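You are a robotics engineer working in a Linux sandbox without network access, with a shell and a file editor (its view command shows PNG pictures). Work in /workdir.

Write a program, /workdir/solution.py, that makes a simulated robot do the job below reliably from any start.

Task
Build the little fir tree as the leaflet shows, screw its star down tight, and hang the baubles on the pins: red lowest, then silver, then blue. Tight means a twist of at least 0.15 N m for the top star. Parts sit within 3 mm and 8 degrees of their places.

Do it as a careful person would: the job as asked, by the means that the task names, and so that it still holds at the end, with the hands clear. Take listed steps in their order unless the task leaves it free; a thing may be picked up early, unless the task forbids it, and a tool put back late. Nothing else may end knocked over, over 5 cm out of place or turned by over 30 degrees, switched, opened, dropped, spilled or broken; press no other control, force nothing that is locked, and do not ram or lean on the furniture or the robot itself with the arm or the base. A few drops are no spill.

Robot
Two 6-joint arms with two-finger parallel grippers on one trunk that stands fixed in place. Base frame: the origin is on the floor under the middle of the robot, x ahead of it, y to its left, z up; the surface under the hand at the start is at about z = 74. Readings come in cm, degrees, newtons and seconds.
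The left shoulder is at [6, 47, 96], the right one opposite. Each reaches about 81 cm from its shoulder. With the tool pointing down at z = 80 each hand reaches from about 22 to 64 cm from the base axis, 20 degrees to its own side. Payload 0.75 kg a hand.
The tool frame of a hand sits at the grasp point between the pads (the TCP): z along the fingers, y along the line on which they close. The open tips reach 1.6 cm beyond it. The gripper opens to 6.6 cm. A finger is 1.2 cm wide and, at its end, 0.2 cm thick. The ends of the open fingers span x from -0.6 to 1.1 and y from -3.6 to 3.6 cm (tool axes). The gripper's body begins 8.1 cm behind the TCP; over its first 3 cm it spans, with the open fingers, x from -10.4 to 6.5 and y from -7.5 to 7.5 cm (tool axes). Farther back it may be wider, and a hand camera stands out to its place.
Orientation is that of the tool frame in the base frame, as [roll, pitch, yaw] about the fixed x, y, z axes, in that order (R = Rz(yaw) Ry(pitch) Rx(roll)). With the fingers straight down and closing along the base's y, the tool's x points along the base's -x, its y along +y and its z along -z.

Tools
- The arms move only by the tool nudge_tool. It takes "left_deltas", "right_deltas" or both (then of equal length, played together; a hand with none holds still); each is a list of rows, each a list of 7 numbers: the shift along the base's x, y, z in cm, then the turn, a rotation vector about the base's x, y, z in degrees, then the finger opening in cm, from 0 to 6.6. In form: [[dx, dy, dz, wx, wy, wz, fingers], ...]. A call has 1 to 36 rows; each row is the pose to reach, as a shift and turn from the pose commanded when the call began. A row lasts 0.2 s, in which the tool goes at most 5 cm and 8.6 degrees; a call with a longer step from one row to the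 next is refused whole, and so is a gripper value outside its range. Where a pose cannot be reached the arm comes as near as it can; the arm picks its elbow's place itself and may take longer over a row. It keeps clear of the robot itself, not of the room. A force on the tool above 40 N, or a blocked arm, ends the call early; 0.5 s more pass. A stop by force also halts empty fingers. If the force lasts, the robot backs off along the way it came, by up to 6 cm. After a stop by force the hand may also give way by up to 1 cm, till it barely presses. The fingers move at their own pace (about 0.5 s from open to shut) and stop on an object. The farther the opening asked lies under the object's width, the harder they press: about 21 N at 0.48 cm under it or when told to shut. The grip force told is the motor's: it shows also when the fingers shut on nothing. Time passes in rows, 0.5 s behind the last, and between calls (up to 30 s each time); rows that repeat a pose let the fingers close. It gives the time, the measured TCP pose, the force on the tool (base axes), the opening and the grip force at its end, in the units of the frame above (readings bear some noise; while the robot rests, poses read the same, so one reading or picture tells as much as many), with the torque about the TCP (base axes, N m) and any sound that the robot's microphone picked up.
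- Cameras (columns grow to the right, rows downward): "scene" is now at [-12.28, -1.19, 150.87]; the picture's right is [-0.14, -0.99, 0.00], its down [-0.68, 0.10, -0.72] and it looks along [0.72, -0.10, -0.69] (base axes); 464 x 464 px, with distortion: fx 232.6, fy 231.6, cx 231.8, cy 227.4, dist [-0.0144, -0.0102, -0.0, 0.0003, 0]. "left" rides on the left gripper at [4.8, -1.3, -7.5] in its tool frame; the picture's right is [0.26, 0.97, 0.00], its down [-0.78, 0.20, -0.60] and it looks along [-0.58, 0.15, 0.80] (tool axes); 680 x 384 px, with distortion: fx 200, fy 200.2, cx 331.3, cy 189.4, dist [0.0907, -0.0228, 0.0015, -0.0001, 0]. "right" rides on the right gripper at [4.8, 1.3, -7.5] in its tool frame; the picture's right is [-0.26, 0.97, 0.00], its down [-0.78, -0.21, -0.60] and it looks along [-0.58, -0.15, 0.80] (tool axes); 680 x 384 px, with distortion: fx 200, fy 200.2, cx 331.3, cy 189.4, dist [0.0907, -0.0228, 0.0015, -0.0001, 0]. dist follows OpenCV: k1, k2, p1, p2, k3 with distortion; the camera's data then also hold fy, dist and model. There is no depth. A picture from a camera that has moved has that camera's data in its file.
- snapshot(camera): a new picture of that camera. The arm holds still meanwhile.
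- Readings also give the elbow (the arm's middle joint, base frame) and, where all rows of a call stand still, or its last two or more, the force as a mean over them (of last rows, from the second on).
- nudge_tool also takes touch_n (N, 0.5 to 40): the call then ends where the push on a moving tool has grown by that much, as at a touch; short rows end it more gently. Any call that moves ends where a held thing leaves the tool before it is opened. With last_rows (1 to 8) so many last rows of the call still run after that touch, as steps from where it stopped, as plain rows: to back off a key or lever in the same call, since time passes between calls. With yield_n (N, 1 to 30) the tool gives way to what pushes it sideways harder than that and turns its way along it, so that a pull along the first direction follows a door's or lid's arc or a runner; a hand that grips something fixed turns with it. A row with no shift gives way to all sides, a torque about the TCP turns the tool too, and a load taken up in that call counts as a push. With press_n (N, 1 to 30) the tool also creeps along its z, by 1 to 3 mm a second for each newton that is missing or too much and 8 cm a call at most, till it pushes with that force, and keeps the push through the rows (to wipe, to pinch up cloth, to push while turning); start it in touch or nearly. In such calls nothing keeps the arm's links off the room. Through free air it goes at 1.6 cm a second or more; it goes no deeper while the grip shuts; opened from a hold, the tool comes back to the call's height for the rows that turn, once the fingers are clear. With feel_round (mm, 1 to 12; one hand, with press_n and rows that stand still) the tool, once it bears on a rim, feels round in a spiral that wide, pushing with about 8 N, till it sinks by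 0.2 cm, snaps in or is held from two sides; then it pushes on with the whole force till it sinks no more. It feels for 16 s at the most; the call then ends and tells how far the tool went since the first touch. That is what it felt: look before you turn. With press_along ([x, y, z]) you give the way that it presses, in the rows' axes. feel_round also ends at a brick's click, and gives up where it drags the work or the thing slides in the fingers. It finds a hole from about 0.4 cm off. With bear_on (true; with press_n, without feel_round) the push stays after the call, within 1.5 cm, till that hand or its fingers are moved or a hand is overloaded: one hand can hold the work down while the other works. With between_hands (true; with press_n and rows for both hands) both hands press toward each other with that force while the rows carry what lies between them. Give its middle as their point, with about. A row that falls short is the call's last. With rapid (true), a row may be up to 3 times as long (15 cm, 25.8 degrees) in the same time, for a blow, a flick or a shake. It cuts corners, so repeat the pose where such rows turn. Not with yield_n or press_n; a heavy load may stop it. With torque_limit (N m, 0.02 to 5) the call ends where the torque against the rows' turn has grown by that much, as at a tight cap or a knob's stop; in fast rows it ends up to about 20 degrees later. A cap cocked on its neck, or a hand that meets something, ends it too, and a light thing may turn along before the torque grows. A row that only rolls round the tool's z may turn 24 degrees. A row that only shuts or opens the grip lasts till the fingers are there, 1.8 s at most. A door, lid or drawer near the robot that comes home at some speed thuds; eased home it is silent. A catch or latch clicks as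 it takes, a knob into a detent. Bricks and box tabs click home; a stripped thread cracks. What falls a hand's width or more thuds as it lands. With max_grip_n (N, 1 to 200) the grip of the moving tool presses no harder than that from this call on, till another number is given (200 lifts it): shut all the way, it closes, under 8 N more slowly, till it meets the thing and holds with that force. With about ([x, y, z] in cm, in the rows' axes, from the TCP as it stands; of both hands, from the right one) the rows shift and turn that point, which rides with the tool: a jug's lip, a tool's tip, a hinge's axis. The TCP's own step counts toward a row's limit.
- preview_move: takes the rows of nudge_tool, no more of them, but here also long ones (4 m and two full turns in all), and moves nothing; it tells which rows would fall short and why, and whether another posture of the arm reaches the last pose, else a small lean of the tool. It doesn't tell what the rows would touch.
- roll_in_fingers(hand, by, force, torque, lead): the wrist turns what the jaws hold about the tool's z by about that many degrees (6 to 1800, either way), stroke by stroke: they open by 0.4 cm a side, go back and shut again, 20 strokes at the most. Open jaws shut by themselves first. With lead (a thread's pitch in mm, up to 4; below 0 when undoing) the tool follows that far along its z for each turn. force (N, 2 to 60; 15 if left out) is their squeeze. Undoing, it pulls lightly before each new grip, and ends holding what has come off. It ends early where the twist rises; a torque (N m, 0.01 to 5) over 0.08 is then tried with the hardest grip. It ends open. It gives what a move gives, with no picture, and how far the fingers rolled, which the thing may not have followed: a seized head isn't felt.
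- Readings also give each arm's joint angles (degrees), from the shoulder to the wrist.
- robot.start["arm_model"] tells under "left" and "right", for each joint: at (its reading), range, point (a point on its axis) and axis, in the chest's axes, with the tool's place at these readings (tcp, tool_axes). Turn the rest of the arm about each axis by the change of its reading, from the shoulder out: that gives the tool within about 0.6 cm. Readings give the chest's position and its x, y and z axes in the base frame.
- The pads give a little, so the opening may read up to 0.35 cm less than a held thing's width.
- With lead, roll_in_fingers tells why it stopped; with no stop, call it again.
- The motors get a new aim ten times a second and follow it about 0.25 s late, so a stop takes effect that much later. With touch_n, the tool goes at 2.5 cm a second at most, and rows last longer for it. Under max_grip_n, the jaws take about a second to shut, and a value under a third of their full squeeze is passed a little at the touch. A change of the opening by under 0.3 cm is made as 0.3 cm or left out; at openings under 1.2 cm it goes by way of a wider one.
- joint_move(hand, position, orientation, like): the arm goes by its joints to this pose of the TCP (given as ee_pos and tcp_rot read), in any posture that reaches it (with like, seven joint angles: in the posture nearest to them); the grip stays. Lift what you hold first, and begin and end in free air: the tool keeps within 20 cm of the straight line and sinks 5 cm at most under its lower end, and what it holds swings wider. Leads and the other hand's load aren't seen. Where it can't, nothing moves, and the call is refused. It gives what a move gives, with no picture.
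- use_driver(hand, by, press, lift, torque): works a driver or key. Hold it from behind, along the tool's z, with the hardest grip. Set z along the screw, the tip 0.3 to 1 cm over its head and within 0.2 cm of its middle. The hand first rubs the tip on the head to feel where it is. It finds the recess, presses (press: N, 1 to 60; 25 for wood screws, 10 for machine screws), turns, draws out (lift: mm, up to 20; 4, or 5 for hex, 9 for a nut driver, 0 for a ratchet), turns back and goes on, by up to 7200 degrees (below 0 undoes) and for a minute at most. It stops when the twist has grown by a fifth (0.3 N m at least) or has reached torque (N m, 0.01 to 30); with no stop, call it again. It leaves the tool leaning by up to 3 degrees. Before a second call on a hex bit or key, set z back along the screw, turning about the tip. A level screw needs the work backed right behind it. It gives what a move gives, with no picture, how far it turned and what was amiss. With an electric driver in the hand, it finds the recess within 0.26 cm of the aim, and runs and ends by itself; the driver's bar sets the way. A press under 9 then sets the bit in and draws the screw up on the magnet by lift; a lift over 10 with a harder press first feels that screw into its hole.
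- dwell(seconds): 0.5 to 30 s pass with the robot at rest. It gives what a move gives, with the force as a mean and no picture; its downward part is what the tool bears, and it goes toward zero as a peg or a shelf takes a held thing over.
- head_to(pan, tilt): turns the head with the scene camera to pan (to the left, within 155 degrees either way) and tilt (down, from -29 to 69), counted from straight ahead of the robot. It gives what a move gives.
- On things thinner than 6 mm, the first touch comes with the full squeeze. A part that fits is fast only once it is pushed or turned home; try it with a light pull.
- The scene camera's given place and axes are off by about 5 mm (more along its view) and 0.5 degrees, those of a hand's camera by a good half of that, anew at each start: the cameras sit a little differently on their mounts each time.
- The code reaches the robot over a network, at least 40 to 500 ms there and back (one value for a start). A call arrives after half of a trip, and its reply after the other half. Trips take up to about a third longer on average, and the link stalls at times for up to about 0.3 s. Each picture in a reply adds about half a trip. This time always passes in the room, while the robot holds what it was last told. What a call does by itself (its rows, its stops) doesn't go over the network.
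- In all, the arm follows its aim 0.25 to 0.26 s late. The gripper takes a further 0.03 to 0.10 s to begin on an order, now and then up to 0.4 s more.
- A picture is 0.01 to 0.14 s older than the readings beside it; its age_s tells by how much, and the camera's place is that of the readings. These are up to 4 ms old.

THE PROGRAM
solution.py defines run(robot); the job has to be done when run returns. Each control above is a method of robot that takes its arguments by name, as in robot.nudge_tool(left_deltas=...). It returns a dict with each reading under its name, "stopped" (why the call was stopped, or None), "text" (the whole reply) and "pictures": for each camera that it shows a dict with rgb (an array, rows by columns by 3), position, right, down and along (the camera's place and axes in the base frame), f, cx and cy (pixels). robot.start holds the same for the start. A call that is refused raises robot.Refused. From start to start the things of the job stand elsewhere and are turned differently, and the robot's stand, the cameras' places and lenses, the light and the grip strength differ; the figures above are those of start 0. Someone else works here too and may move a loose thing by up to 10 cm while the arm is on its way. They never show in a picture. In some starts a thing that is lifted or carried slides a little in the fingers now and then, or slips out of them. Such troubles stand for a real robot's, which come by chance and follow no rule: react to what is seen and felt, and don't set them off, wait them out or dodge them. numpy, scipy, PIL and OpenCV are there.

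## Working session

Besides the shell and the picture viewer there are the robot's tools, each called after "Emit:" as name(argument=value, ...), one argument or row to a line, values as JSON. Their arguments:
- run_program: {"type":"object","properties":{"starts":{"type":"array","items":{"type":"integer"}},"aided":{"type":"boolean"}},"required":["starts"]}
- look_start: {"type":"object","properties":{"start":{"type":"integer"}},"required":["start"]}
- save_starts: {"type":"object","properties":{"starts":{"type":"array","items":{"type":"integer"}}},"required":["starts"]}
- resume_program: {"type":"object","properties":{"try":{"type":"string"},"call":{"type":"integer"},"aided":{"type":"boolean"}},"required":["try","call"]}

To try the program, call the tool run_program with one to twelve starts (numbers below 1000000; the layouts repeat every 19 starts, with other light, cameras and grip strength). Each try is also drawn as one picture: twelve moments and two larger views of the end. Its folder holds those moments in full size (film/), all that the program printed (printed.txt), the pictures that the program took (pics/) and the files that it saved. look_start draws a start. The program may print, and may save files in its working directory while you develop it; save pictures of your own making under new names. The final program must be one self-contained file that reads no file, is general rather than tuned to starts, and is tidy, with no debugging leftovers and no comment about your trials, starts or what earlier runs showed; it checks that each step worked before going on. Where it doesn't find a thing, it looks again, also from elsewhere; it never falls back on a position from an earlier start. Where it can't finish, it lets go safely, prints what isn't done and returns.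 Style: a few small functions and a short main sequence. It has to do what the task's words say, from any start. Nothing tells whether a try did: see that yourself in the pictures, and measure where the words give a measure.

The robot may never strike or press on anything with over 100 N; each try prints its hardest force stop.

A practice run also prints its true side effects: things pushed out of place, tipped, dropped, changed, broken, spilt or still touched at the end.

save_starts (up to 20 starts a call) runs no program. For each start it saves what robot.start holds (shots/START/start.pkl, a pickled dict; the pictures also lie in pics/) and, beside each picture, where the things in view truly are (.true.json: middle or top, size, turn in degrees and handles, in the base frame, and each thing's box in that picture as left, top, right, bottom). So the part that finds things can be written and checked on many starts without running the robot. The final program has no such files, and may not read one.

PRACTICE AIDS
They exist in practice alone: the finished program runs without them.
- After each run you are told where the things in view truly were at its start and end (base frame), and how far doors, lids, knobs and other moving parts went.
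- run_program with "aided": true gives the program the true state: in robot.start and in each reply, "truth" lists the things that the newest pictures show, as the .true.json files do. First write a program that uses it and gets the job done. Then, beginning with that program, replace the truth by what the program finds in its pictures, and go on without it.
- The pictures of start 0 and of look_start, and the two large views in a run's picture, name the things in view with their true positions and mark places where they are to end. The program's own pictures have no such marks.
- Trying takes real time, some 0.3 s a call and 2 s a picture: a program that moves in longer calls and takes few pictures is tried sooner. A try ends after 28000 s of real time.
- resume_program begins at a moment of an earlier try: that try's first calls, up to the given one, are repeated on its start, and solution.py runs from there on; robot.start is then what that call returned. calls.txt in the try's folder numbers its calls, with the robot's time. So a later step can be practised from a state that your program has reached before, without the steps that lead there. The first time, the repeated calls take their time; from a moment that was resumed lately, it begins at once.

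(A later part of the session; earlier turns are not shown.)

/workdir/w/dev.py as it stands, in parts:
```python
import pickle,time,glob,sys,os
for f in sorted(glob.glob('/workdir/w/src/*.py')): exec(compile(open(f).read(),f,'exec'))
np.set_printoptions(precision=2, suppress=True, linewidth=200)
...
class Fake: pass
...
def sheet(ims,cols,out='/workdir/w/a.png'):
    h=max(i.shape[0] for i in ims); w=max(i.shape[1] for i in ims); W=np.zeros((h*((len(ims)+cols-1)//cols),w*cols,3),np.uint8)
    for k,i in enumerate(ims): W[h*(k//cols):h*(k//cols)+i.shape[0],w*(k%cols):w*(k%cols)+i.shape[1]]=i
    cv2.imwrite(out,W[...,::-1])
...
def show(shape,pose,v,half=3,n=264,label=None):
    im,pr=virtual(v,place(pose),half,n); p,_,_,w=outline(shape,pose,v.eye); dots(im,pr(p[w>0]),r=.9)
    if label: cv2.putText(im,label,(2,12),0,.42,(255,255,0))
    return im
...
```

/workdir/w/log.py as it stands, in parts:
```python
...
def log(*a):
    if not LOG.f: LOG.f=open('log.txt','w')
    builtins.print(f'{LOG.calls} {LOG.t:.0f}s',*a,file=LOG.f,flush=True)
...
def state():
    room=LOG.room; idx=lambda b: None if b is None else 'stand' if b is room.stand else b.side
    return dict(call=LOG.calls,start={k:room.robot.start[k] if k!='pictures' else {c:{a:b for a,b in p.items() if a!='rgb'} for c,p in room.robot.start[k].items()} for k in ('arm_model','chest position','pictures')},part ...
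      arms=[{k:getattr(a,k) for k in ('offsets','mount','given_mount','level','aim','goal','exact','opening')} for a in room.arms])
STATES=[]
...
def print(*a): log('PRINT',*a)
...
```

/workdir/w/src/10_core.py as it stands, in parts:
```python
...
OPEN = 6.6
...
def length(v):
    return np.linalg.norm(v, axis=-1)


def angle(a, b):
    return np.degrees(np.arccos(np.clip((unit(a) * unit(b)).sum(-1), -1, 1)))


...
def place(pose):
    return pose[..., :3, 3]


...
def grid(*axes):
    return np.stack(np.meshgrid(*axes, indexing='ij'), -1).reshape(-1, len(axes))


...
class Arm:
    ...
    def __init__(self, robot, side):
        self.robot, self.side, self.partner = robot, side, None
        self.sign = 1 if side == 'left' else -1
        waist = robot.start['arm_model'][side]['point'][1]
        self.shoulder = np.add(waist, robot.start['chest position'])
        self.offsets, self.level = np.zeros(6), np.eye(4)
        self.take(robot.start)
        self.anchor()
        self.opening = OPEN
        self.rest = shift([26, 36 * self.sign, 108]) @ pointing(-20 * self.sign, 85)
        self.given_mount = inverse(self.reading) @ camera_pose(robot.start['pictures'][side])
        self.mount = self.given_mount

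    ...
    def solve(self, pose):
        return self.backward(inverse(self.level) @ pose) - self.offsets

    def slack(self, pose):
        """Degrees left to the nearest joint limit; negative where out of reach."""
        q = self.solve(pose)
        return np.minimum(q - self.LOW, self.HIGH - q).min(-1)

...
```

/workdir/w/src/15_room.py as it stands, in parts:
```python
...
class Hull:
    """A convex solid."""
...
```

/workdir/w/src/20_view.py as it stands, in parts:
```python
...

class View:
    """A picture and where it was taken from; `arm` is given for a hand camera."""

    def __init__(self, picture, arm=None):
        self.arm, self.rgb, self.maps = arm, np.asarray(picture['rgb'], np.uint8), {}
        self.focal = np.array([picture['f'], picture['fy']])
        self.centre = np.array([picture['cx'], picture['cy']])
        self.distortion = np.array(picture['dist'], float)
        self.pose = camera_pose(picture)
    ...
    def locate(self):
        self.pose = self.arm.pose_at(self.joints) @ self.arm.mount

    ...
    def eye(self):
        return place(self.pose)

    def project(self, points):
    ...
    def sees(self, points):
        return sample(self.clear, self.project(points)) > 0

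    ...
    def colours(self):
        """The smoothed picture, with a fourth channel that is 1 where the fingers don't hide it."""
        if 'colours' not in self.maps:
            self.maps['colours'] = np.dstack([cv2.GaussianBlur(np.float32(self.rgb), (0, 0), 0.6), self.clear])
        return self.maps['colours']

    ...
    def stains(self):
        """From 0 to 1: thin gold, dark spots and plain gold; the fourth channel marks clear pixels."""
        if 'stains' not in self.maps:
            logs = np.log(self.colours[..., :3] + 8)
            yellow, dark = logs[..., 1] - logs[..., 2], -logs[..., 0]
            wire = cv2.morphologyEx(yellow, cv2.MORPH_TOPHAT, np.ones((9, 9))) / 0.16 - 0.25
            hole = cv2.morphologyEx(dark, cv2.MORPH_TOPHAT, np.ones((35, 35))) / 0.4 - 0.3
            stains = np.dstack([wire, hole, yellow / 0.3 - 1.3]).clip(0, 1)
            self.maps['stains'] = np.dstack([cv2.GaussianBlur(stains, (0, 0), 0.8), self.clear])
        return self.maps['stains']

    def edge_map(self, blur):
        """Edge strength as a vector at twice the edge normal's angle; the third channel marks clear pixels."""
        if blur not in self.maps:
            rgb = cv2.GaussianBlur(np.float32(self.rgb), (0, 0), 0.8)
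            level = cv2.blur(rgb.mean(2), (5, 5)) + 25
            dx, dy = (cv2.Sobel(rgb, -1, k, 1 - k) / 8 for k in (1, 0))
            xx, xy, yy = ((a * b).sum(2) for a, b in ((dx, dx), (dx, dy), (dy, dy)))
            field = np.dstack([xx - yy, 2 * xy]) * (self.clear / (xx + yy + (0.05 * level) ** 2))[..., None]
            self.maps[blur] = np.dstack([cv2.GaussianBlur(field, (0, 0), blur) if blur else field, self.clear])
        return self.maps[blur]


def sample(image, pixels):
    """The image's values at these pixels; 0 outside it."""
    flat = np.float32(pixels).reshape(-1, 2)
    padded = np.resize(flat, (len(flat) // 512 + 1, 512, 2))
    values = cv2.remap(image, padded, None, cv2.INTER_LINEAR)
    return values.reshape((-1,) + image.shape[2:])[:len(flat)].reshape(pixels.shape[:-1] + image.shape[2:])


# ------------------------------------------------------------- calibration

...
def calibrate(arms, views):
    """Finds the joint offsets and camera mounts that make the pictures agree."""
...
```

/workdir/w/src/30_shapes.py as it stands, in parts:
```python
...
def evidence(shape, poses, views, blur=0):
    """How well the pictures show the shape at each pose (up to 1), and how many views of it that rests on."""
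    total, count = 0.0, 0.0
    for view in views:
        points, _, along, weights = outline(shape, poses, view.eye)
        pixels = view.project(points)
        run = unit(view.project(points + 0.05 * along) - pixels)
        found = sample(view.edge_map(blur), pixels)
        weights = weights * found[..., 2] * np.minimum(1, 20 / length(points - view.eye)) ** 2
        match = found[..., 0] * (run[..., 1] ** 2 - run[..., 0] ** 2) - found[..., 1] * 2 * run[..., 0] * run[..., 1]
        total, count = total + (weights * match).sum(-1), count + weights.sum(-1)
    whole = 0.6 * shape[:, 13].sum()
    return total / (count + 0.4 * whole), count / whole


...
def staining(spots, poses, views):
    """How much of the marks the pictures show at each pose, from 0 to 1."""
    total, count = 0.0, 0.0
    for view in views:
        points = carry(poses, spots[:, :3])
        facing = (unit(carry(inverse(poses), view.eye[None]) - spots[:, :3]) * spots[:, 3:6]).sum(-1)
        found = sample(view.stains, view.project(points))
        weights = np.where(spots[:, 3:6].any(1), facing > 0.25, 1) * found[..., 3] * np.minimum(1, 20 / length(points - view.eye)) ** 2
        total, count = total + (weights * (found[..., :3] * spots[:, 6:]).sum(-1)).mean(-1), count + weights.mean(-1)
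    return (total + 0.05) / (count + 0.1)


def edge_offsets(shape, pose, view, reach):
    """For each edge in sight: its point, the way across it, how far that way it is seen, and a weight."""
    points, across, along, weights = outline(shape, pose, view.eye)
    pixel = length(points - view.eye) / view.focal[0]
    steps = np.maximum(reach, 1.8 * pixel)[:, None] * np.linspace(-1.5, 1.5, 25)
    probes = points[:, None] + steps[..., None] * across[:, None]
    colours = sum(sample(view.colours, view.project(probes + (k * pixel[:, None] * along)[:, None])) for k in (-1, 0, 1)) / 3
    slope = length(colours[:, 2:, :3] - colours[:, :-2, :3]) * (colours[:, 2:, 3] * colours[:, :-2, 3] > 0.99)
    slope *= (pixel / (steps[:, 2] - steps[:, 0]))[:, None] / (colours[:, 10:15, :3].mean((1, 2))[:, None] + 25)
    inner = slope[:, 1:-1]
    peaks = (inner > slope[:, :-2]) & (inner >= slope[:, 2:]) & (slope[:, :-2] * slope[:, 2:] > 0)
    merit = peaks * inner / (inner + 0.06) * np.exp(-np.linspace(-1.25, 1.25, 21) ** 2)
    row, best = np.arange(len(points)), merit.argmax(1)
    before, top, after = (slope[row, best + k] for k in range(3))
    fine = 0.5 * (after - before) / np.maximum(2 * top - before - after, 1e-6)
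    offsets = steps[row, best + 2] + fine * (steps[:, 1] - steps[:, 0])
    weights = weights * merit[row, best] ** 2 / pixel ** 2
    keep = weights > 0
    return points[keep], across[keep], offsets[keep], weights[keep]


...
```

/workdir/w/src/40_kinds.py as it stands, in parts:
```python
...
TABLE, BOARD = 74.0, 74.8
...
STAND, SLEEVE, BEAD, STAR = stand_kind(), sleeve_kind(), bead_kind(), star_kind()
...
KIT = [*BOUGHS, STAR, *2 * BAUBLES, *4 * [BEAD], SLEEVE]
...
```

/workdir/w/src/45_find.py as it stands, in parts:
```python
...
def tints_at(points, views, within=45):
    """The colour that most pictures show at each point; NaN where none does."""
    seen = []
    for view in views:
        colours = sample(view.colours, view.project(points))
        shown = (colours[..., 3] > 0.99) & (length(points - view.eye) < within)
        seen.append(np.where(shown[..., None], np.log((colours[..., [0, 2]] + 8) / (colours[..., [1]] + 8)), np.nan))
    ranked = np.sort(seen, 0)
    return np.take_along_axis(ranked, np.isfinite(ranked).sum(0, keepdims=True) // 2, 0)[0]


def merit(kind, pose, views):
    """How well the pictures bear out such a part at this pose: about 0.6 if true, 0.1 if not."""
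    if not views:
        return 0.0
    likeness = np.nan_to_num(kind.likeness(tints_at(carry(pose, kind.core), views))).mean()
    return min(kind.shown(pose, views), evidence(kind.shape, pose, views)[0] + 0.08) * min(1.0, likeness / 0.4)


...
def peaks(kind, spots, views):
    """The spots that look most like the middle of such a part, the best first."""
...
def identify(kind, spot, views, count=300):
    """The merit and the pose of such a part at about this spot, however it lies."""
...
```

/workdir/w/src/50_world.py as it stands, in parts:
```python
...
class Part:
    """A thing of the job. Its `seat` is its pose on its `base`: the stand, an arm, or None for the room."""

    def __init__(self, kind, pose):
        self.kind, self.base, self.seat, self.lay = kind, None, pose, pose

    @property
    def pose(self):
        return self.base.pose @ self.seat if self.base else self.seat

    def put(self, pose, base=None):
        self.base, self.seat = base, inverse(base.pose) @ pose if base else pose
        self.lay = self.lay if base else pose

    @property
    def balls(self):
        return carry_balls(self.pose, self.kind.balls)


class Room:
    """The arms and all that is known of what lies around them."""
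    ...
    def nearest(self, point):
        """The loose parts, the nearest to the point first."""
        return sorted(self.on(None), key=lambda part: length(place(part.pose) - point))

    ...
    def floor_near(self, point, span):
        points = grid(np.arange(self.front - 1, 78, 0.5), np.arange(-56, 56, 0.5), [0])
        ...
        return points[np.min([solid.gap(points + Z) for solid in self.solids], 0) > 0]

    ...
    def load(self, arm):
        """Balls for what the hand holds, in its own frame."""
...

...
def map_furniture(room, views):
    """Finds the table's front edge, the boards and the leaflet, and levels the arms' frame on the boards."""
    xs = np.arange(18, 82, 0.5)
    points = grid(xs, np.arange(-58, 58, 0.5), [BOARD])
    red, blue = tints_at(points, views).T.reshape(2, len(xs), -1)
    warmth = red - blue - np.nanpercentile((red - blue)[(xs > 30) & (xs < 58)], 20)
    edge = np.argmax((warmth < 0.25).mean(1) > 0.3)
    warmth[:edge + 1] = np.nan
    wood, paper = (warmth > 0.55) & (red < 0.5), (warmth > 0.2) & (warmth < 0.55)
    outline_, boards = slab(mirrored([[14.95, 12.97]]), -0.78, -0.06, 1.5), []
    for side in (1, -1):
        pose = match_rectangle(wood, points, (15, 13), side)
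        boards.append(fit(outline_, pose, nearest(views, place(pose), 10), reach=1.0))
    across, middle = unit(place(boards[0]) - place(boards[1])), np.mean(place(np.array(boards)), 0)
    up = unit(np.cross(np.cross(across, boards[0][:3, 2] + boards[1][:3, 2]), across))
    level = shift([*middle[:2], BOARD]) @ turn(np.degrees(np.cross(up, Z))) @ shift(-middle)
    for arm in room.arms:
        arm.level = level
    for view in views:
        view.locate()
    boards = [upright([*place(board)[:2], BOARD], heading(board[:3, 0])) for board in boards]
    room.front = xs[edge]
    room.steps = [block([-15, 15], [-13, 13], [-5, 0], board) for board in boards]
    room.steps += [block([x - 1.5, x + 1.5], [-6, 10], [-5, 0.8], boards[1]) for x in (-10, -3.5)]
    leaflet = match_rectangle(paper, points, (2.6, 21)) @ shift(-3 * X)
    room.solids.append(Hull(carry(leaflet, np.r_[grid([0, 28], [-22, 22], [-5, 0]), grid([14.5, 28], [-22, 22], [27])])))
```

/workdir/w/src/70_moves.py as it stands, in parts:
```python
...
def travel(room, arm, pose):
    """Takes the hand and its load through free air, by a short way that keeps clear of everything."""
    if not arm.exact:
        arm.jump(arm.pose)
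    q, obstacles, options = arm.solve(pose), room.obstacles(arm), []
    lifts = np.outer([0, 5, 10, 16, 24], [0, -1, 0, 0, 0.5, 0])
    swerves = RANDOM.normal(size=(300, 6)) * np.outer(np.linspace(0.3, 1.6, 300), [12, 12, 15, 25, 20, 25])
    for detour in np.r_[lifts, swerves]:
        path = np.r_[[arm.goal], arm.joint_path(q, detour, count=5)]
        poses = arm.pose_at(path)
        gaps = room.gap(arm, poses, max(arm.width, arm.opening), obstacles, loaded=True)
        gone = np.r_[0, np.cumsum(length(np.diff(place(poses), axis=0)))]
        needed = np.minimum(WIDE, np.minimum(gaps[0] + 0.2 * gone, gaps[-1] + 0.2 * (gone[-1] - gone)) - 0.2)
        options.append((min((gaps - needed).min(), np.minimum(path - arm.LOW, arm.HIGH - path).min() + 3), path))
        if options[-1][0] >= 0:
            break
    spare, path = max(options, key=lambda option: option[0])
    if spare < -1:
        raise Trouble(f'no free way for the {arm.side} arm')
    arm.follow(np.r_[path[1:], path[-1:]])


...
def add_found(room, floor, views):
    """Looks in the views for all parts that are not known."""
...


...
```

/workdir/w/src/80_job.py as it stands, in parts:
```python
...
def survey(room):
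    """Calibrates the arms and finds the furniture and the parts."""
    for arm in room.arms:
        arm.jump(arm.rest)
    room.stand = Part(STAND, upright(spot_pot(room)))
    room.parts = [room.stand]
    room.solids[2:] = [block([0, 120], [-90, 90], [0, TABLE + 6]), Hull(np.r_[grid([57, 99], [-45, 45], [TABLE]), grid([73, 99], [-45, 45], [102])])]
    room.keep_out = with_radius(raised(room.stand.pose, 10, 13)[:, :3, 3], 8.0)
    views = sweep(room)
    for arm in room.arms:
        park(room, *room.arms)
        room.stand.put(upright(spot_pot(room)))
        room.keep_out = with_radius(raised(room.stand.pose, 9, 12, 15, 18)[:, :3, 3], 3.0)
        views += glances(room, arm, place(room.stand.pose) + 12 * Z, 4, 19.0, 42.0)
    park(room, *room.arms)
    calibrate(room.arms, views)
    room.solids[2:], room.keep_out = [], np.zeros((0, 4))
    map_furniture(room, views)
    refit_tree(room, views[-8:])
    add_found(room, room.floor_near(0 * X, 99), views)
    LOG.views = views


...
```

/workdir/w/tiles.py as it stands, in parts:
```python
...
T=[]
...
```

```bash
cd /workdir && for s in 19 37; do echo == $s; grep -v " \(way\|closed\|refit\|held\) " runs/018_start$s/log.txt | cut -c1-150 | head -90; done
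```

```text
== 19
3 4s pot [48.  -6.8 74. ]
62 115s pot [48.  -6.8 74. ]
73 152s pot [48.  -6.8 74. ]
84 191s tree True [0.13 0.33] [46.97 -7.73 73.99] 0.0 [-1.03 -0.93 -0.01  0.01]
84 191s found 18 
84 191s MARK survey
84 191s left stand [46.94 -7.69 74.01] [ 0.03 -0.12 -0.15  1.08  0.03 -0.79]
84 191s right stand [47.01 -7.74 73.97] [-0.05  0.1  -0.29 -0.81  1.86  0.95]
85 191s pot [48.  -6.8 74. ]
91 211s tree True [0.17 0.33] [46.99 -7.67 74.01] 0.0 [-1.01 -0.87  0.01 -0.01]
91 211s tree True [0.59 0.57] [46.96 -7.65 74.01] 34.4 [-0.03  0.02  0.   -0.07]
91 211s plan stand left cost 5.88 pitch 48
103 245s tree True [0.55 0.53] [30.47  0.32 74.  ] -39.7 [ 0.25 -0.14  0.   -0.01]
103 245s MARK stand
108 261s plan sleeve right cost 0.71 pitch 63
118 289s tree True [0.58 0.56] [30.52  0.24 74.02] -39.7 [ 0.05 -0.08  0.01 -0.02]
136 338s height 0.02639912350389295 0.66 [ 0.05 -0.01  0.03  0.02  0.36  0.  ]
136 338s MARK done0
141 355s plan longest bough left cost 0.77 pitch 46
152 386s tree True [0.34 0.32] [30.53  0.35 74.  ] -39.7 [ 0.02  0.11 -0.01  0.03]
168 427s height 0.08175258313231382 0.41 [ 0.03  0.06  0.08 -0.31  0.01 -0.32]
168 427s MARK done1
173 444s plan bead right cost 1.24 pitch 57
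183 469s tree True [0.32 0.3 ] [30.56  0.25 74.04] -39.7 [ 0.03 -0.1   0.04 -0.02]
189 488s   WIGGLES 1 True 17.042036349249194 [-0.08  0.04  0.25]
200 511s height 0.07231022929367725 0.66 [-0.02  0.01  0.07 -0.03  0.06 -0.  ]
200 511s MARK done2
209 544s plan medium bough left cost 0.58 pitch 90
221 572s PRINT there was no room to pick the long bough up
229 595s plan medium bough left cost 0.80 pitch 89
241 621s PRINT there was no room to pick the long bough up
249 648s plan short bough left cost 0.63 pitch 89
262 685s PRINT there was no room to pick the long bough up
270 710s plan shortest bough left cost 0.61 pitch 89
283 746s PRINT there was no room to pick the long bough up
291 770s plan short bough left cost 0.61 pitch 89
305 812s PRINT there was no room to pick the long bough up
313 836s plan shortest bough left cost 0.72 pitch 90
325 863s PRINT there was no room to pick the long bough up
== 37
3 4s pot [39.2  6.  74. ]
62 106s pot [39.2  6.  74. ]
72 139s pot [39.2  6.  74. ]
81 168s tree True [0.25 0.41] [39.55  5.36 73.97] -0.1 [ 0.35 -0.64 -0.03 -0.07]
81 168s found 18 
81 168s MARK survey
81 168s left stand [39.58  5.29 73.88] [-0.98 -0.28  0.13  2.07  0.01 -0.97]
81 168s right stand [39.59  5.39 73.96] [ 0.51 -0.13  0.15 -1.02 -1.53  4.2 ]
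82 168s pot [39.2  6.  74. ]
88 183s tree True [0.21 0.39] [39.7   5.36 73.99] -0.1 [ 0.5  -0.64 -0.01 -0.02]
88 183s tree True [0.58 0.56] [39.59  5.28 73.96] -21.2 [-0.12 -0.08 -0.03 -0.11]
88 183s plan stand left cost 5.11 pitch 42
100 213s tree True [0.54 0.52] [35.71  4.74 73.98] -40.7 [-0.03 -0.1  -0.02  0.03]
100 213s MARK stand
105 230s plan sleeve right cost 0.52 pitch 60
115 256s tree True [0.53 0.51] [35.74  4.84 74.  ] -40.7 [ 0.03  0.1   0.02 -0.03]
133 300s height -0.04732181454809847 0.65 [ 0.05  0.06 -0.05 -0.01  0.46 -0.  ]
133 300s MARK done0
138 314s plan longest bough left cost 0.97 pitch 59
148 337s tree True [0.44 0.42] [35.67  4.73 73.99] -40.7 [-0.07 -0.11 -0.01 -0.  ]
164 376s height -0.1882086781082819 0.45 [ 0.06  0.04 -0.19  0.18 -0.16 -0.07]
164 376s MARK done1
169 393s plan bead right cost 0.67 pitch 67
179 419s tree True [0.45 0.43] [35.73  4.86 74.  ] -40.8 [ 0.06  0.13  0.02 -0.07]
196 462s height -0.04070360839602927 0.64 [ 0.03 -0.02 -0.04  0.06  0.14  0.  ]
196 462s MARK done2
201 477s plan long bough left cost 1.52 pitch 72
211 501s tree True [0.38 0.26] [35.64  4.73 73.99] -40.8 [-0.08 -0.13 -0.01 -0.02]
227 546s height -0.1588723049315206 0.45 [ 0.04  0.02 -0.16  0.16  0.04 -0.57]
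227 546s MARK done3
236 576s plan bead right cost 0.74 pitch 72
246 605s tree True [0.32 0.3 ] [35.67  4.92 74.01] -40.9 [ 0.03  0.2   0.02 -0.03]
265 649s height -0.08274869991129208 0.65 [ 0.07 -0.02 -0.08  0.06  0.37 -0.  ]
265 649s MARK done4
270 664s plan medium bough left cost 0.63 pitch 88
280 688s tree True [0.29 0.27] [35.69  4.71 74.  ] -40.8 [ 0.02 -0.21 -0.01  0.01]
294 720s height -0.20929397037191677 0.48 [-0.05  0.03 -0.21  0.27  0.11 -0.01]
294 720s MARK done5
303 751s plan bead right cost 0.67 pitch 66
313 778s tree True [0.29 0.27] [35.75  4.91 74.02] -40.9 [ 0.06  0.2   0.02 -0.03]
327 810s height -0.13552774935448042 0.55 [ 0.1  -0.04 -0.14 -0.15  0.76 -0.  ]
327 810s MARK done6
332 822s plan short bough left cost 0.50 pitch 40
342 848s tree True [0.29 0.34] [35.63  4.61 73.95] -40.9 [-0.12 -0.3  -0.07 -0.03]
355 876s height -0.20055284802329254 0.46 [-0.04  0.1  -0.2   0.12  0.02 -0.18]
355 876s MARK done7
364 906s plan silver bauble right cost 0.45 pitch 86
376 933s PRINT there was no room to pick the bead up
384 956s plan red bauble right cost 0.52 pitch 82
396 986s PRINT there was no room to pick the bead up
404 1007s plan red bauble right cost 0.46 pitch 81
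418 1041s PRINT there was no room to pick the bead up
426 1065s plan red bauble right cost 0.38 pitch 89
438 1092s PRINT there was no room to pick the bead up
454 1139s found 18 [('red bauble', [46.9, -11.5, 75.3])]
454 1139s PRINT the red bauble is not where it was
462 1163s plan star right cost 0.94 pitch 79
474 1192s PRINT there was no room to pick the bead up
```

```bash
cd /workdir && for s in 22 26 29 31; do echo == $s; ls -la runs/018_start$s | tail -n +4; done; tail -3 runs/018_start22/log.txt; sed -n 20p runs/018_start25/log.txt; grep "!!" runs/018_start25/log.txt; python - <<'EOF'
import pickle,numpy as np
np.set_printoptions(precision=1,suppress=True,linewidth=200)
for s in (19,20,25,37):
    S=pickle.load(open(f'runs/018_start{s}/states.pkl','rb'))[0][1]
    print(s,'front',S['front'],[p.mean(0) for p in S['steps']],S['solids'][-1][[0,2]]); print(S['arms'][0]['level'][:3,3])
EOF
```

```text
== 22
drwxr-xr-x  2 agent agent  4096 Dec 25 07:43 .link
-rw-r--r--  1 agent agent   163 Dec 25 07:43 log.txt
drwxr-xr-x  2 agent agent  4096 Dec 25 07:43 pics
-rw-r--r--  1 agent agent     0 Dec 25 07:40 printed.txt
-rw-r--r--  1 agent agent 88793 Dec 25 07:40 solution.py
== 26
drwxr-xr-x  2 agent agent  4096 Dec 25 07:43 .link
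-rw-r--r--  1 agent agent   163 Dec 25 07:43 log.txt
drwxr-xr-x  2 agent agent  4096 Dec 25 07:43 pics
-rw-r--r--  1 agent agent     0 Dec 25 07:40 printed.txt
-rw-r--r--  1 agent agent 88793 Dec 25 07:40 solution.py
== 29
drwxr-xr-x  2 agent agent  4096 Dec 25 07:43 .link
-rw-r--r--  1 agent agent   164 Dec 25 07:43 log.txt
drwxr-xr-x  2 agent agent  4096 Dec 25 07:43 pics
-rw-r--r--  1 agent agent     0 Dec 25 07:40 printed.txt
-rw-r--r--  1 agent agent 88793 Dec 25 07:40 solution.py
== 31
drwxr-xr-x  2 agent agent  4096 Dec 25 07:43 .link
-rw-r--r--  1 agent agent   164 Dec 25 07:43 log.txt
drwxr-xr-x  2 agent agent  4096 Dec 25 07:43 pics
-rw-r--r--  1 agent agent     0 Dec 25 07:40 printed.txt
-rw-r--r--  1 agent agent 88793 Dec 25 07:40 solution.py
62 89s pot [42.8 10.4 74. ]
72 118s pot [42.8 10.4 74. ]
82 153s tree True [0.24 0.58] [42.59  9.73 74.01] 0.1 [-0.21 -0.67  0.01  0.06]
99 193s PRINT no free way for the left arm
96 189s   !! nudge_tool None ['left hand out of reach, approached as far as the arm can: row 7 (row 7: joint 4 at its end (1 is at the shoulder); short by 0.4 cm and 1.0 degrees)']
19 front 24.0 [array([44.3, 21.2, 72.3]), array([ 44.5, -36.7,  72.3]), array([ 34.6, -34.1,  72.7]), array([ 41.1, -34.5,  72.7])] [[ 62.5 -31.5  69.8]
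 [ 62.5  12.5  69.8]]
[-0.3 -0.   0. ]
20 front 25.0 [array([43.2, 34.6, 72.3]), array([ 44.6, -31.2,  72.3]), array([ 34.6, -29.2,  72.7]), array([ 41.1, -29.2,  72.7])] [[ 25.  -37.   69.8]
 [ 25.    7.   69.8]]
[ 0.3 -0.2 -0.1]
25 front 24.5 [array([44.8, 33.7, 72.3]), array([ 44.3, -31.6,  72.3]), array([ 34.4, -29.4,  72.7]), array([ 40.9, -29.5,  72.7])] [[ 63.  -23.   69.8]
 [ 63.   21.   69.8]]
[-0.1  0.  -0.1]
37 front 25.0 [array([43.9, 32.3, 72.3]), array([ 44.4, -31. ,  72.3]), array([ 34.4, -28.9,  72.7]), array([ 40.9, -29. ,  72.7])] [[ 61.5 -16.5  69.8]
 [ 61.5  27.5  69.8]]
[-0.1 -0.1 -0.1]
```

```bash
cd /workdir && ls runs/018_start20/pics | head -5; ls runs/018_start20/pics | wc -l; cat runs/018_start20/pics/$(ls runs/018_start20/pics | grep json | sed -n 3p); head -8 runs/018_start20/calls.txt | cut -c1-200; du -sh runs; df -h /workdir | tail -1; free -m; dmesg 2>/dev/null | tail -3; cat /sys/fs/cgroup/memory.events /sys/fs/cgroup/memory.max 2>/dev/null
```

```text
000_left.json
000_left.png
000_right.json
000_right.png
000_scene.json
132
{"position": [-13.35, -0.09, 149.2], "right": [-0.0114, -0.9999, 0.0], "down": [-0.8245, 0.0094, -0.5657], "along": [0.5657, -0.0065, -0.8246], "f": 241.7, "cx": 231.8, "cy": 227.4, "fy": 240.7, "dist": [-0.0144, -0.0102, -0.0, 0.0003, 0], "model": "radial", "age_s": 0.023}1 1.6 s joint_move
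2 3.4 s joint_move
3 3.6 s snapshot
4 7.3 s nudge_tool
5 7.5 s snapshot
6 10.4 s nudge_tool
7 10.6 s snapshot
8 13.9 s nudge_tool
2.2G	runs
/dev/vda        252G  3.8G   78G   5% /
               total        used        free      shared  buff/cache   available
Mem:            3984         321        3674          13         211        3663
Swap:              0           0           0
```

```bash
cd /workdir && python - <<'EOF'
def sub(f,a,b):
    f='/workdir/w/'+f; s=open(f).read(); assert s.count(a)==1,(f,a,s.count(a)); open(f,'w').write(s.replace(a,b))
f='src/20_view.py'
sub(f,"""            self.maps['colours'] = np.dstack([cv2.GaussianBlur(np.float32(self.rgb), (0, 0), 0.6), self.clear])
        return self.maps['colours']""","""            self.maps['colours'] = Map(np.dstack([cv2.GaussianBlur(np.float32(self.rgb), (0, 0), 0.6), self.clear]), np.uint16, 250)
        return self.maps['colours']""")
sub(f,"logs = np.log(self.colours[..., :3] + 8)","logs = np.log(cv2.GaussianBlur(np.float32(self.rgb), (0, 0), 0.6) + 8)")
sub(f,"self.maps['stains'] = np.dstack([cv2.GaussianBlur(stains, (0, 0), 0.8), self.clear])","self.maps['stains'] = Map(np.dstack([cv2.GaussianBlur(stains, (0, 0), 0.8), self.clear]), np.uint8, 250)")
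sub(f,"self.maps[blur] = np.dstack([cv2.GaussianBlur(field, (0, 0), blur) if blur else field, self.clear])","self.maps[blur] = Map(np.dstack([1 + (cv2.GaussianBlur(field, (0, 0), blur) if blur else field), self.clear]), np.uint8, 125)")
sub(f,"Edge strength as a vector at twice the edge normal's angle; the third","Edge strength as 1 plus a vector at twice the edge normal's angle; the third")
sub(f,"return sample(self.clear, self.project(points)) > 0","return Map(self.clear).at(self.project(points)) > 0")
s=open('/workdir/w/'+f).read(); a=s.index('def sample('); b=s.index('# ------------------------------------------------------------- calibration')
s=s[:a].rstrip('\n')+'\n\n\n'+s[b:]
s=s.replace('class View:','''class Map:
    """An image, kept in whole numbers to save memory."""

    def __init__(self, image, kind=np.uint8, scale=1):
        self.image, self.scale = image if scale == 1 else kind(image * scale + 0.5), np.float32(scale)

    def at(self, pixels):
        """Its values at these pixels; 0 outside it."""
        flat = np.float32(pixels).reshape(-1, 2)
        values = cv2.remap(self.image, np.resize(flat, (len(flat) // 512 + 1, 512, 2)), None, cv2.INTER_LINEAR)
        channels = self.image.shape[2:]
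        return values.reshape((-1,) + channels)[:len(flat)].reshape(pixels.shape[:-1] + channels) / self.scale


class View:''')
open('/workdir/w/'+f,'w').write(s)
f='src/30_shapes.py'
sub(f,"found = sample(view.edge_map(blur), pixels)","found = view.edge_map(blur).at(pixels) - np.float32([1, 1, 0])")
sub(f,"sample(view.stains, view.project(points))","view.stains.at(view.project(points))")
sub(f,"sum(sample(view.colours, view.project(probes + (k * pixel[:, None] * along)[:, None])) for k in (-1, 0, 1)) / 3","view.colours.at(view.project(probes + np.multiply.outer([-1, 0, 1], pixel[:, None] * along)[:, :, None])).mean(0)")
sub('src/45_find.py',"sample(view.colours, view.project(points))","view.colours.at(view.project(points))")
EOF
grep -n "sample(" w/src/*.py
cat >> w/dev.py <<'EOF'
import json
KINDS={k.name:k for k in KIT+[STAND]}
class LOG: pass
def loadrun(run,k=0):
    "room at mark k (name or index) of a run"
    ST=pickle.load(open(f'/workdir/runs/{run}/states.pkl','rb')); S=ST[k][1] if isinstance(k,int) else dict(ST)[k]
    rb=Fake(); rb.start=dict(pickle.load(open('/workdir/shots/0/start.pkl','rb')),**S['start'])
    room=Room(rb); room.front=S['front']; room.steps=[Hull(p) for p in S['steps']]; room.solids=[Hull(p) for p in S['solids']]
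    for a,d in zip(room.arms,S['arms']): a.__dict__.update(d); a.joints=a.goal
    room.parts=[Part(KINDS[n],T) for n,b,T in S['parts']]; room.stand=room.parts[0]
    for p,(n,b,T) in zip(room.parts,S['parts']): p.base={None:None,'stand':room.stand,'left':room.arms[0],'right':room.arms[1]}[b]
    room.run=run; room.call=S['call']; return room
def pics(room,first=1,last=10**6,width=OPEN):
    "hand views of the run (partner at rest)"
    V=[]
    for f in sorted(glob.glob(f'/workdir/runs/{room.run}/pics/*.json')):
        n,c=os.path.basename(f)[:-5].split('_')[:2]
        if c=='scene' or not first<=int(n)<=last: continue
        p=json.load(open(f)); p['rgb']=cv2.imread(f[:-4]+'png')[...,::-1].copy(); a=room.arms[c=='right']; a.width=width; j=a.partner.joints; a.partner.joints=a.partner.solve(a.partner.rest); v=View(p,a); a.partner.joints=j; v.n=int(n); V.append(v)
    return V
EOF
ls runs/018_start20/pics | grep png | tr '\n' ' '
```

```text
000_left.png 000_right.png 000_scene.png 003_scene.png 005_left.png 008_left.png 010_left.png 013_left.png 015_left.png 018_left.png 020_left.png 023_left.png 025_left.png 028_left.png 030_left.png 033_left.png 035_left.png 038_left.png 042_right.png 044_right.png 047_right.png 049_right.png 052_right.png 054_right.png 057_right.png 059_right.png 062_right.png 064_right.png 067_right.png 069_right.png 072_right.png 074_right.png 077_scene.png 079_left.png 082_left.png 084_left.png 088_left.png 092_scene.png 094_right.png 097_right.png 101_right.png 104_right.png 106_scene.png 108_left.png 111_left.png 113_left.png 116_scene.png 118_left.png 120_left.png 123_left.png 126_scene.png 128_left.png 130_left.png 133_left.png 135_scene.png 137_left.png 139_left.png 142_left.png 144_scene.png 146_left.png 148_left.png 151_left.png 153_scene.png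 155_left.png 157_left.png 160_left.png 
```

```bash
cd /workdir && export OMP_NUM_THREADS=1 OPENBLAS_NUM_THREADS=1 && cat > w/t4.py <<'EOF'
exec(open('/workdir/w/dev.py').read())
ims=[]
for run in sys.argv[1:]:
    room=loadrun(run); V=pics(room)[:36]
    xs=np.arange(18,82,.5); P=grid(xs,np.arange(-58,58,.5),[BOARD])
    red,blue=tints_at(P,V).T.reshape(2,len(xs),-1); w=red-blue; w0=np.nanpercentile(w[(xs>30)&(xs<58)],20); w=w-w0
    C=np.nanmedian([np.where((c:=v.colours.at(v.project(P)))[:,3:]>.99,c[:,:3],np.nan)+np.where(length(P-v.eye)<45,0,np.nan)[:,None] for v in V],0).reshape(len(xs),-1,3)
    m=np.dstack([(w>.55)&(red<.5),(w>.2)&(w<.55),w<.25])*255
    ims+=[cv2.resize(np.uint8(np.nan_to_num(i))[::-1,::-1].copy(),None,fx=2.5,fy=2.5) for i in (C,m)]; print(w0)
sheet(ims,2)
EOF
python w/t4.py 018_start20 018_start25 018_start19
```

```text
-0.57970196
-0.27860868
-0.31836885
```

View /workdir/w/a.png

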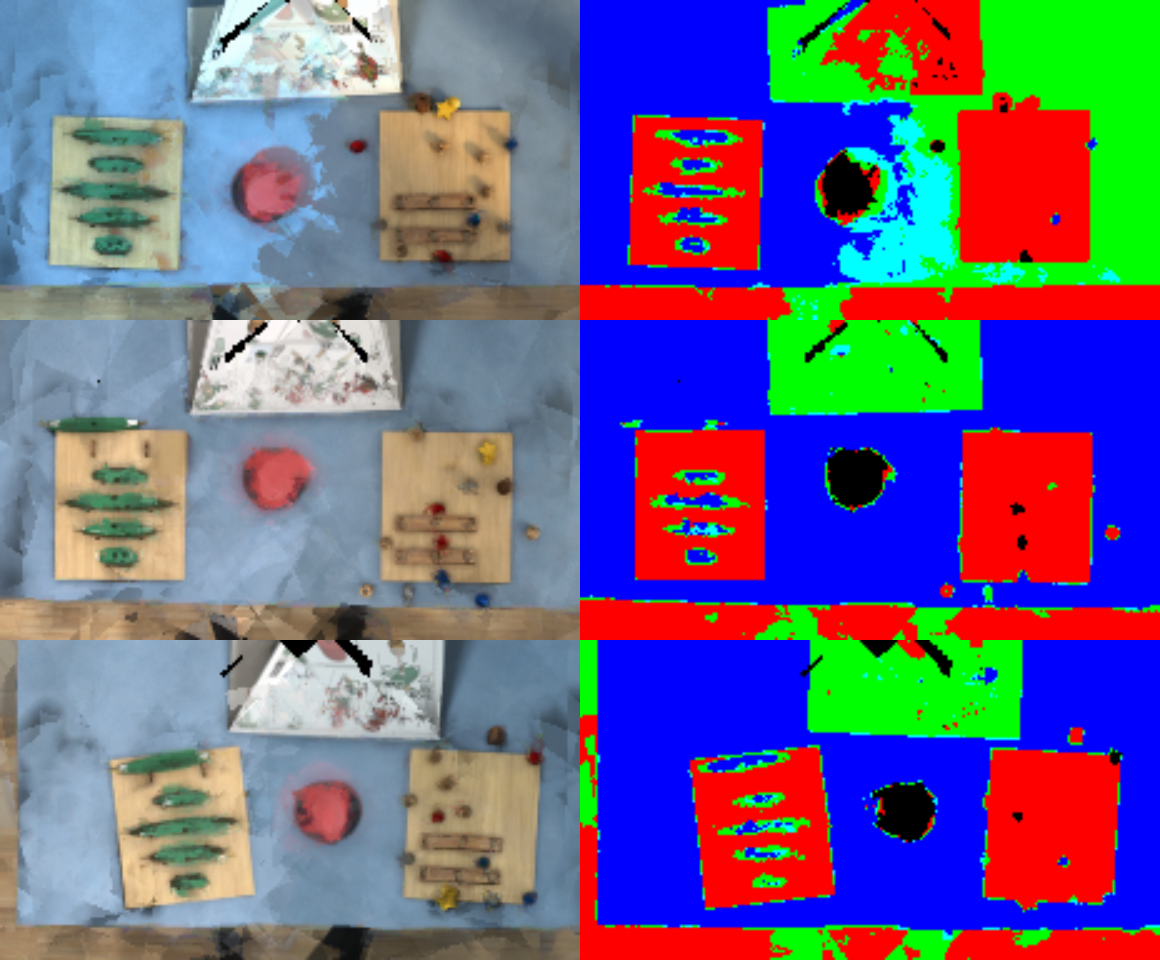

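```bash
cd /workdir && export OMP_NUM_THREADS=1 OPENBLAS_NUM_THREADS=1 && cat > w/t5.py <<'EOF'
exec(open('/workdir/w/dev.py').read())
P=grid(np.arange(30,60,1.),np.arange(-50,50,1.),[BOARD]); R=[]
for s in list(range(19))+['018_start20','018_start25']:
    if isinstance(s,int): D,arms,V=load(s); V=[v for v in V if v.tag in('survey','post')]
    else: room=loadrun(s); V=pics(room)[:36]; arms=room.arms
    o=[]
    for a in arms:
        t=tints_at(P,[v for v in V if v.arm is a]); t=t[np.isfinite(t[:,0])]; t=t[np.argsort(t[:,0]-t[:,1])]; n=len(t)
        o+=[np.median(t[n//10:n*4//10],0),np.median(t[n*8//10:n*9//10],0)]
    print(s,*o); R+=[np.r_[o[0],o[1]],np.r_[o[2],o[3]]]
R=np.array(R); print(R.mean(0),R.std(0),(R[:,2:]-R[:,:2]).mean(0),(R[:,2:]-R[:,:2]).std(0))
EOF
python w/t5.py
```

```text
0 [-0.13  0.17] [ 0.19 -0.26] [-0.14  0.15] [ 0.2 -0.3]
1 [-0.13  0.17] [ 0.2  -0.25] [-0.17  0.21] [ 0.17 -0.23]
2 [-0.11  0.07] [ 0.21 -0.37] [-0.07  0.06] [ 0.26 -0.38]
3 [-0.17  0.15] [ 0.15 -0.29] [-0.16  0.15] [ 0.18 -0.28]
4 [-0.16  0.16] [ 0.18 -0.28] [-0.17  0.17] [ 0.16 -0.27]
5 [-0.16  0.15] [ 0.17 -0.3 ] [-0.17  0.14] [ 0.18 -0.31]
6 [-0.12  0.13] [ 0.2  -0.31] [-0.11  0.12] [ 0.22 -0.32]
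7 [-0.14  0.16] [ 0.18 -0.27] [-0.15  0.18] [ 0.18 -0.25]
8 [-0.15  0.19] [ 0.18 -0.25] [-0.13  0.16] [ 0.2  -0.27]
9 [-0.16  0.14] [ 0.17 -0.3 ] [-0.15  0.16] [ 0.17 -0.27]
10 [-0.11  0.15] [ 0.21 -0.29] [-0.14  0.15] [ 0.2  -0.29]
11 [-0.17  0.17] [ 0.16 -0.26] [-0.19  0.19] [ 0.16 -0.25]
12 [-0.18  0.2 ] [ 0.15 -0.23] [-0.16  0.17] [ 0.18 -0.26]
13 [-0.15  0.18] [ 0.18 -0.25] [-0.15  0.16] [ 0.2  -0.28]
14 [-0.18  0.17] [ 0.15 -0.28] [-0.11  0.12] [ 0.23 -0.31]
15 [-0.12  0.1 ] [ 0.19 -0.32] [-0.12  0.11] [ 0.2  -0.34]
16 [-0.16  0.16] [ 0.17 -0.27] [-0.12  0.14] [ 0.21 -0.3 ]
17 [-0.12  0.16] [ 0.2  -0.27] [-0.13  0.15] [ 0.2  -0.28]
18 [-0.11  0.17] [ 0.21 -0.26] [-0.15  0.17] [ 0.18 -0.26]
018_start20 [-0.36  0.25] [-0.04 -0.17] [-0.18  0.15] [ 0.22 -0.37]
018_start25 [-0.13  0.14] [ 0.17 -0.28] [-0.15  0.12] [ 0.19 -0.32]
[-0.15  0.15  0.18 -0.28] [0.04 0.03 0.04 0.04] [ 0.33 -0.44] [0.01 0.02]
```

```bash
cd /workdir && export OMP_NUM_THREADS=1 OPENBLAS_NUM_THREADS=1 && python - <<'EOF'
def sub(f,a,b):
    f='/workdir/w/'+f; s=open(f).read(); assert s.count(a)==1,(f,a,s.count(a)); open(f,'w').write(s.replace(a,b))
f='src/20_view.py'
sub(f,'''    @property
    def colours(self):''','''    @property
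    def smooth(self):
        gains = self.arm.gains if self.arm else 1
        return np.minimum(cv2.GaussianBlur(np.float32(self.rgb), (0, 0), 0.6) * gains, 255)

    @property
    def colours(self):''')
sub(f,"Map(np.dstack([cv2.GaussianBlur(np.float32(self.rgb), (0, 0), 0.6), self.clear])","Map(np.dstack([self.smooth, self.clear])")
sub(f,"np.log(cv2.GaussianBlur(np.float32(self.rgb), (0, 0), 0.6) + 8)","np.log(self.smooth + 8)")
sub('src/10_core.py',"self.offsets, self.level = np.zeros(6), np.eye(4)","self.offsets, self.level, self.gains = np.zeros(6), np.eye(4), np.ones(3, np.float32)")
sub('src/45_find.py',"def merit(",'''def balance(arm, views):
    """Takes the colour cast out of a hand camera, going by the table's cloth and the boards."""
    tints = tints_at(grid(np.arange(30, 60), np.arange(-50, 50), [BOARD]), views)
    red, blue = np.nanpercentile(tints * [1, -1], [25, 85], axis=0).mean(0) * [1, -1] - [0.02, -0.06]
    arm.gains = np.float32(np.exp(max(red, 0, blue) - np.array([red, 0, blue])))
    for view in views:
        del view.maps['colours']


def merit(''')
sub('src/80_job.py',"    calibrate(room.arms, views)\n","    calibrate(room.arms, views)\n    for arm in room.arms:\n        balance(arm, [view for view in views if view.arm is arm])\n")
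sub('src/50_world.py',"(warmth > 0.2) & (warmth < 0.55)","(warmth > 0.17) & (warmth < 0.6) & (xs[:, None] > 52)")
sub('log.py',"('offsets','mount',","('gains','offsets','mount',")
sub('src/70_moves.py',"""        options.append((min((gaps - needed).min(), np.minimum(path - arm.LOW, arm.HIGH - path).min() + 3), path))""",
"""        slack = np.minimum(path - arm.LOW, arm.HIGH - path).min(-1)
        options.append((min((gaps - needed).min(), slack.min() - min(slack[0] - 0.5, -3)), path))""")
EOF
cat > w/t6.py <<'EOF'
exec(open('/workdir/w/dev.py').read())
import resource
for run in sys.argv[1:]:
    room=loadrun(run); V=pics(room)[:36]; t0=time.time()
    for a in room.arms: a.level=np.eye(4); a.gains=np.ones(3,np.float32)
    for v in V: v.locate()
    for a in room.arms: balance(a,[v for v in V if v.arm is a])
    room.solids[2:]=[]; room.parts[1:]=[]; map_furniture(room,V); t1=time.time()
    add_found(room,room.floor_near(0*X,99),V)
    print(run,[a.gains for a in room.arms],room.front,room.solids[-1].hull.points[0],len(room.parts),'%.0f %.0f s'%(t1-t0,time.time()-t1),resource.getrusage(0).ru_maxrss//1000,'MB')
    print(*[f'{p.kind.name[:4]}{100*merit(p.kind,p.pose,nearest(V,place(p.pose))):.0f}' for p in room.parts[1:]])
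EOF
python w/t6.py 018_start20 & python w/t6.py 018_start25; wait; grep "refit long bough" runs/018_start19/log.txt | head -4; grep "refit bead" runs/018_start37/log.txt | tail -3; python w/tiles.py 018_start19:-12 018_start37:-9
```

```text
018_start25 [array([1.  , 1.  , 1.01], dtype=float32), array([1.  , 1.  , 1.04], dtype=float32)] 24.5 [ 63.  -23.   69.8] 16 2 46 s 348 MB
long67 long63 shor71 shor68 medi63 star58 bead72 bead80 bead76 bead73 slee76 blue55 red 49 red 40 silv39
018_start20 [array([1.39, 1.11, 1.  ], dtype=float32), array([1.  , 1.01, 1.04], dtype=float32)] 24.5 [ 61.5 -23.   69.8] 18 2 47 s 348 MB
shor71 shor73 long64 long69 medi67 star74 bead73 bead71 bead67 bead69 slee70 blue53 red 52 red 51 blue50 silv47 silv43
205 528s refit long bough True 0.65 [56.95 25.39 75.98] [-0.02  0.06  0.09 -0.07  0.37  0.19]
225 580s refit long bough True 0.66 [56.94 25.4  75.99] [-0.01  0.01  0.01 -0.17  0.03 -0.08]
245 630s refit long bough True 0.66 [56.95 25.38 75.97] [ 0.01 -0.02 -0.03  0.25 -0.22  0.1 ]
266 694s refit long bough True 0.65 [56.94 25.27 75.94] [-0.01 -0.1  -0.03  0.02  0.05 -0.25]
422 1051s refit bead True 0.40 [ 40.86 -22.49  74.43] [-0.12 -0.07 -0.07  3.29  0.73 -0.32]
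442 1100s refit bead True 0.47 [ 41.01 -22.48  74.33] [ 0.16  0.01 -0.1  -4.89 -7.03  0.27]
458 1149s refit bead True 0.35 [ 40.93 -22.5   74.2 ] [-0.08 -0.02 -0.12 -2.93 -0.76 -0.  ]
21
```

View /workdir/w/a.png

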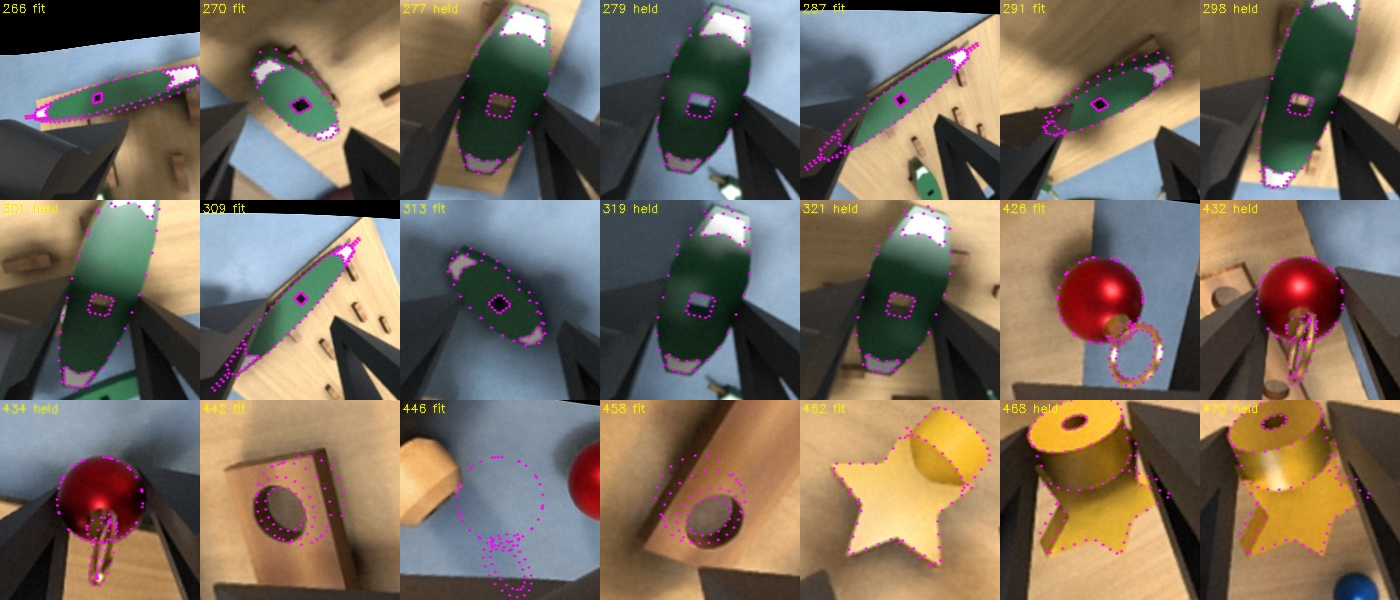

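```bash
cd /workdir && export OMP_NUM_THREADS=1 OPENBLAS_NUM_THREADS=1 && cat > w/t7.py <<'EOF'
exec(open('/workdir/w/dev.py').read())
ims=[]
for run,items in (('018_start25',[('silver bauble',[26.3,-23.6,75.3]),('blue bauble',[25.1,-38.8,75.3])]),('018_start37',[('bead',[49.7,-16.4,75.3])])):
    room=loadrun(run); V=pics(room)[:36]
    for a in room.arms: balance(a,[v for v in V if v.arm is a])
    fl=room.floor_near(0*X,99)
    for n,c in items:
        k=KINDS[n]; sp=np.concatenate([fl+h*Z for h in k.heights]); pk=list(itertools.islice(peaks(k,sp,V),30)); d=length(np.array(pk)-c); i=d.argmin()
        e,T=identify(k,pk[i] if d[i]<2.5 else np.array(c),V); C=nearest(V,place(T))
        print(n,'rank',i,pk[i],'%.2f'%e,place(T),angle(T[:3,2],Z).round(),[int(length(v.eye-place(T))) for v in C],evidence(k.shape,T,C),staining(k.marks,T,C))
        ims+=[show(k.shape,T,v,3.5,200) for v in C]
sheet(ims,6)
EOF
python w/t7.py
```

```text
silver bauble rank 20 [ 25.5 -23.5  76.1] 0.15 [ 25.6  -23.66  76.01] 163.0 [21, 22, 24, 25, 28, 37] (np.float64(0.13993331539357481), np.float64(5.413491313998942)) 0.18247863253467494
blue bauble rank 0 [ 25.5 -38.5  75.3] 0.33 [ 25.71 -38.7   75.22] 149.0 [21, 24, 27, 28, 66, 66] (np.float64(0.4166038592226309), np.float64(3.463393004014105)) 0.1408029515852989
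bead rank 1 [ 50.  -16.5  75.3] 0.47 [ 50.07 -16.29  75.25] 55.0 [23, 24, 26, 34, 39, 43] (np.float64(0.38627800977570653), np.float64(2.4749631310722835)) 0.7145079489106838
```

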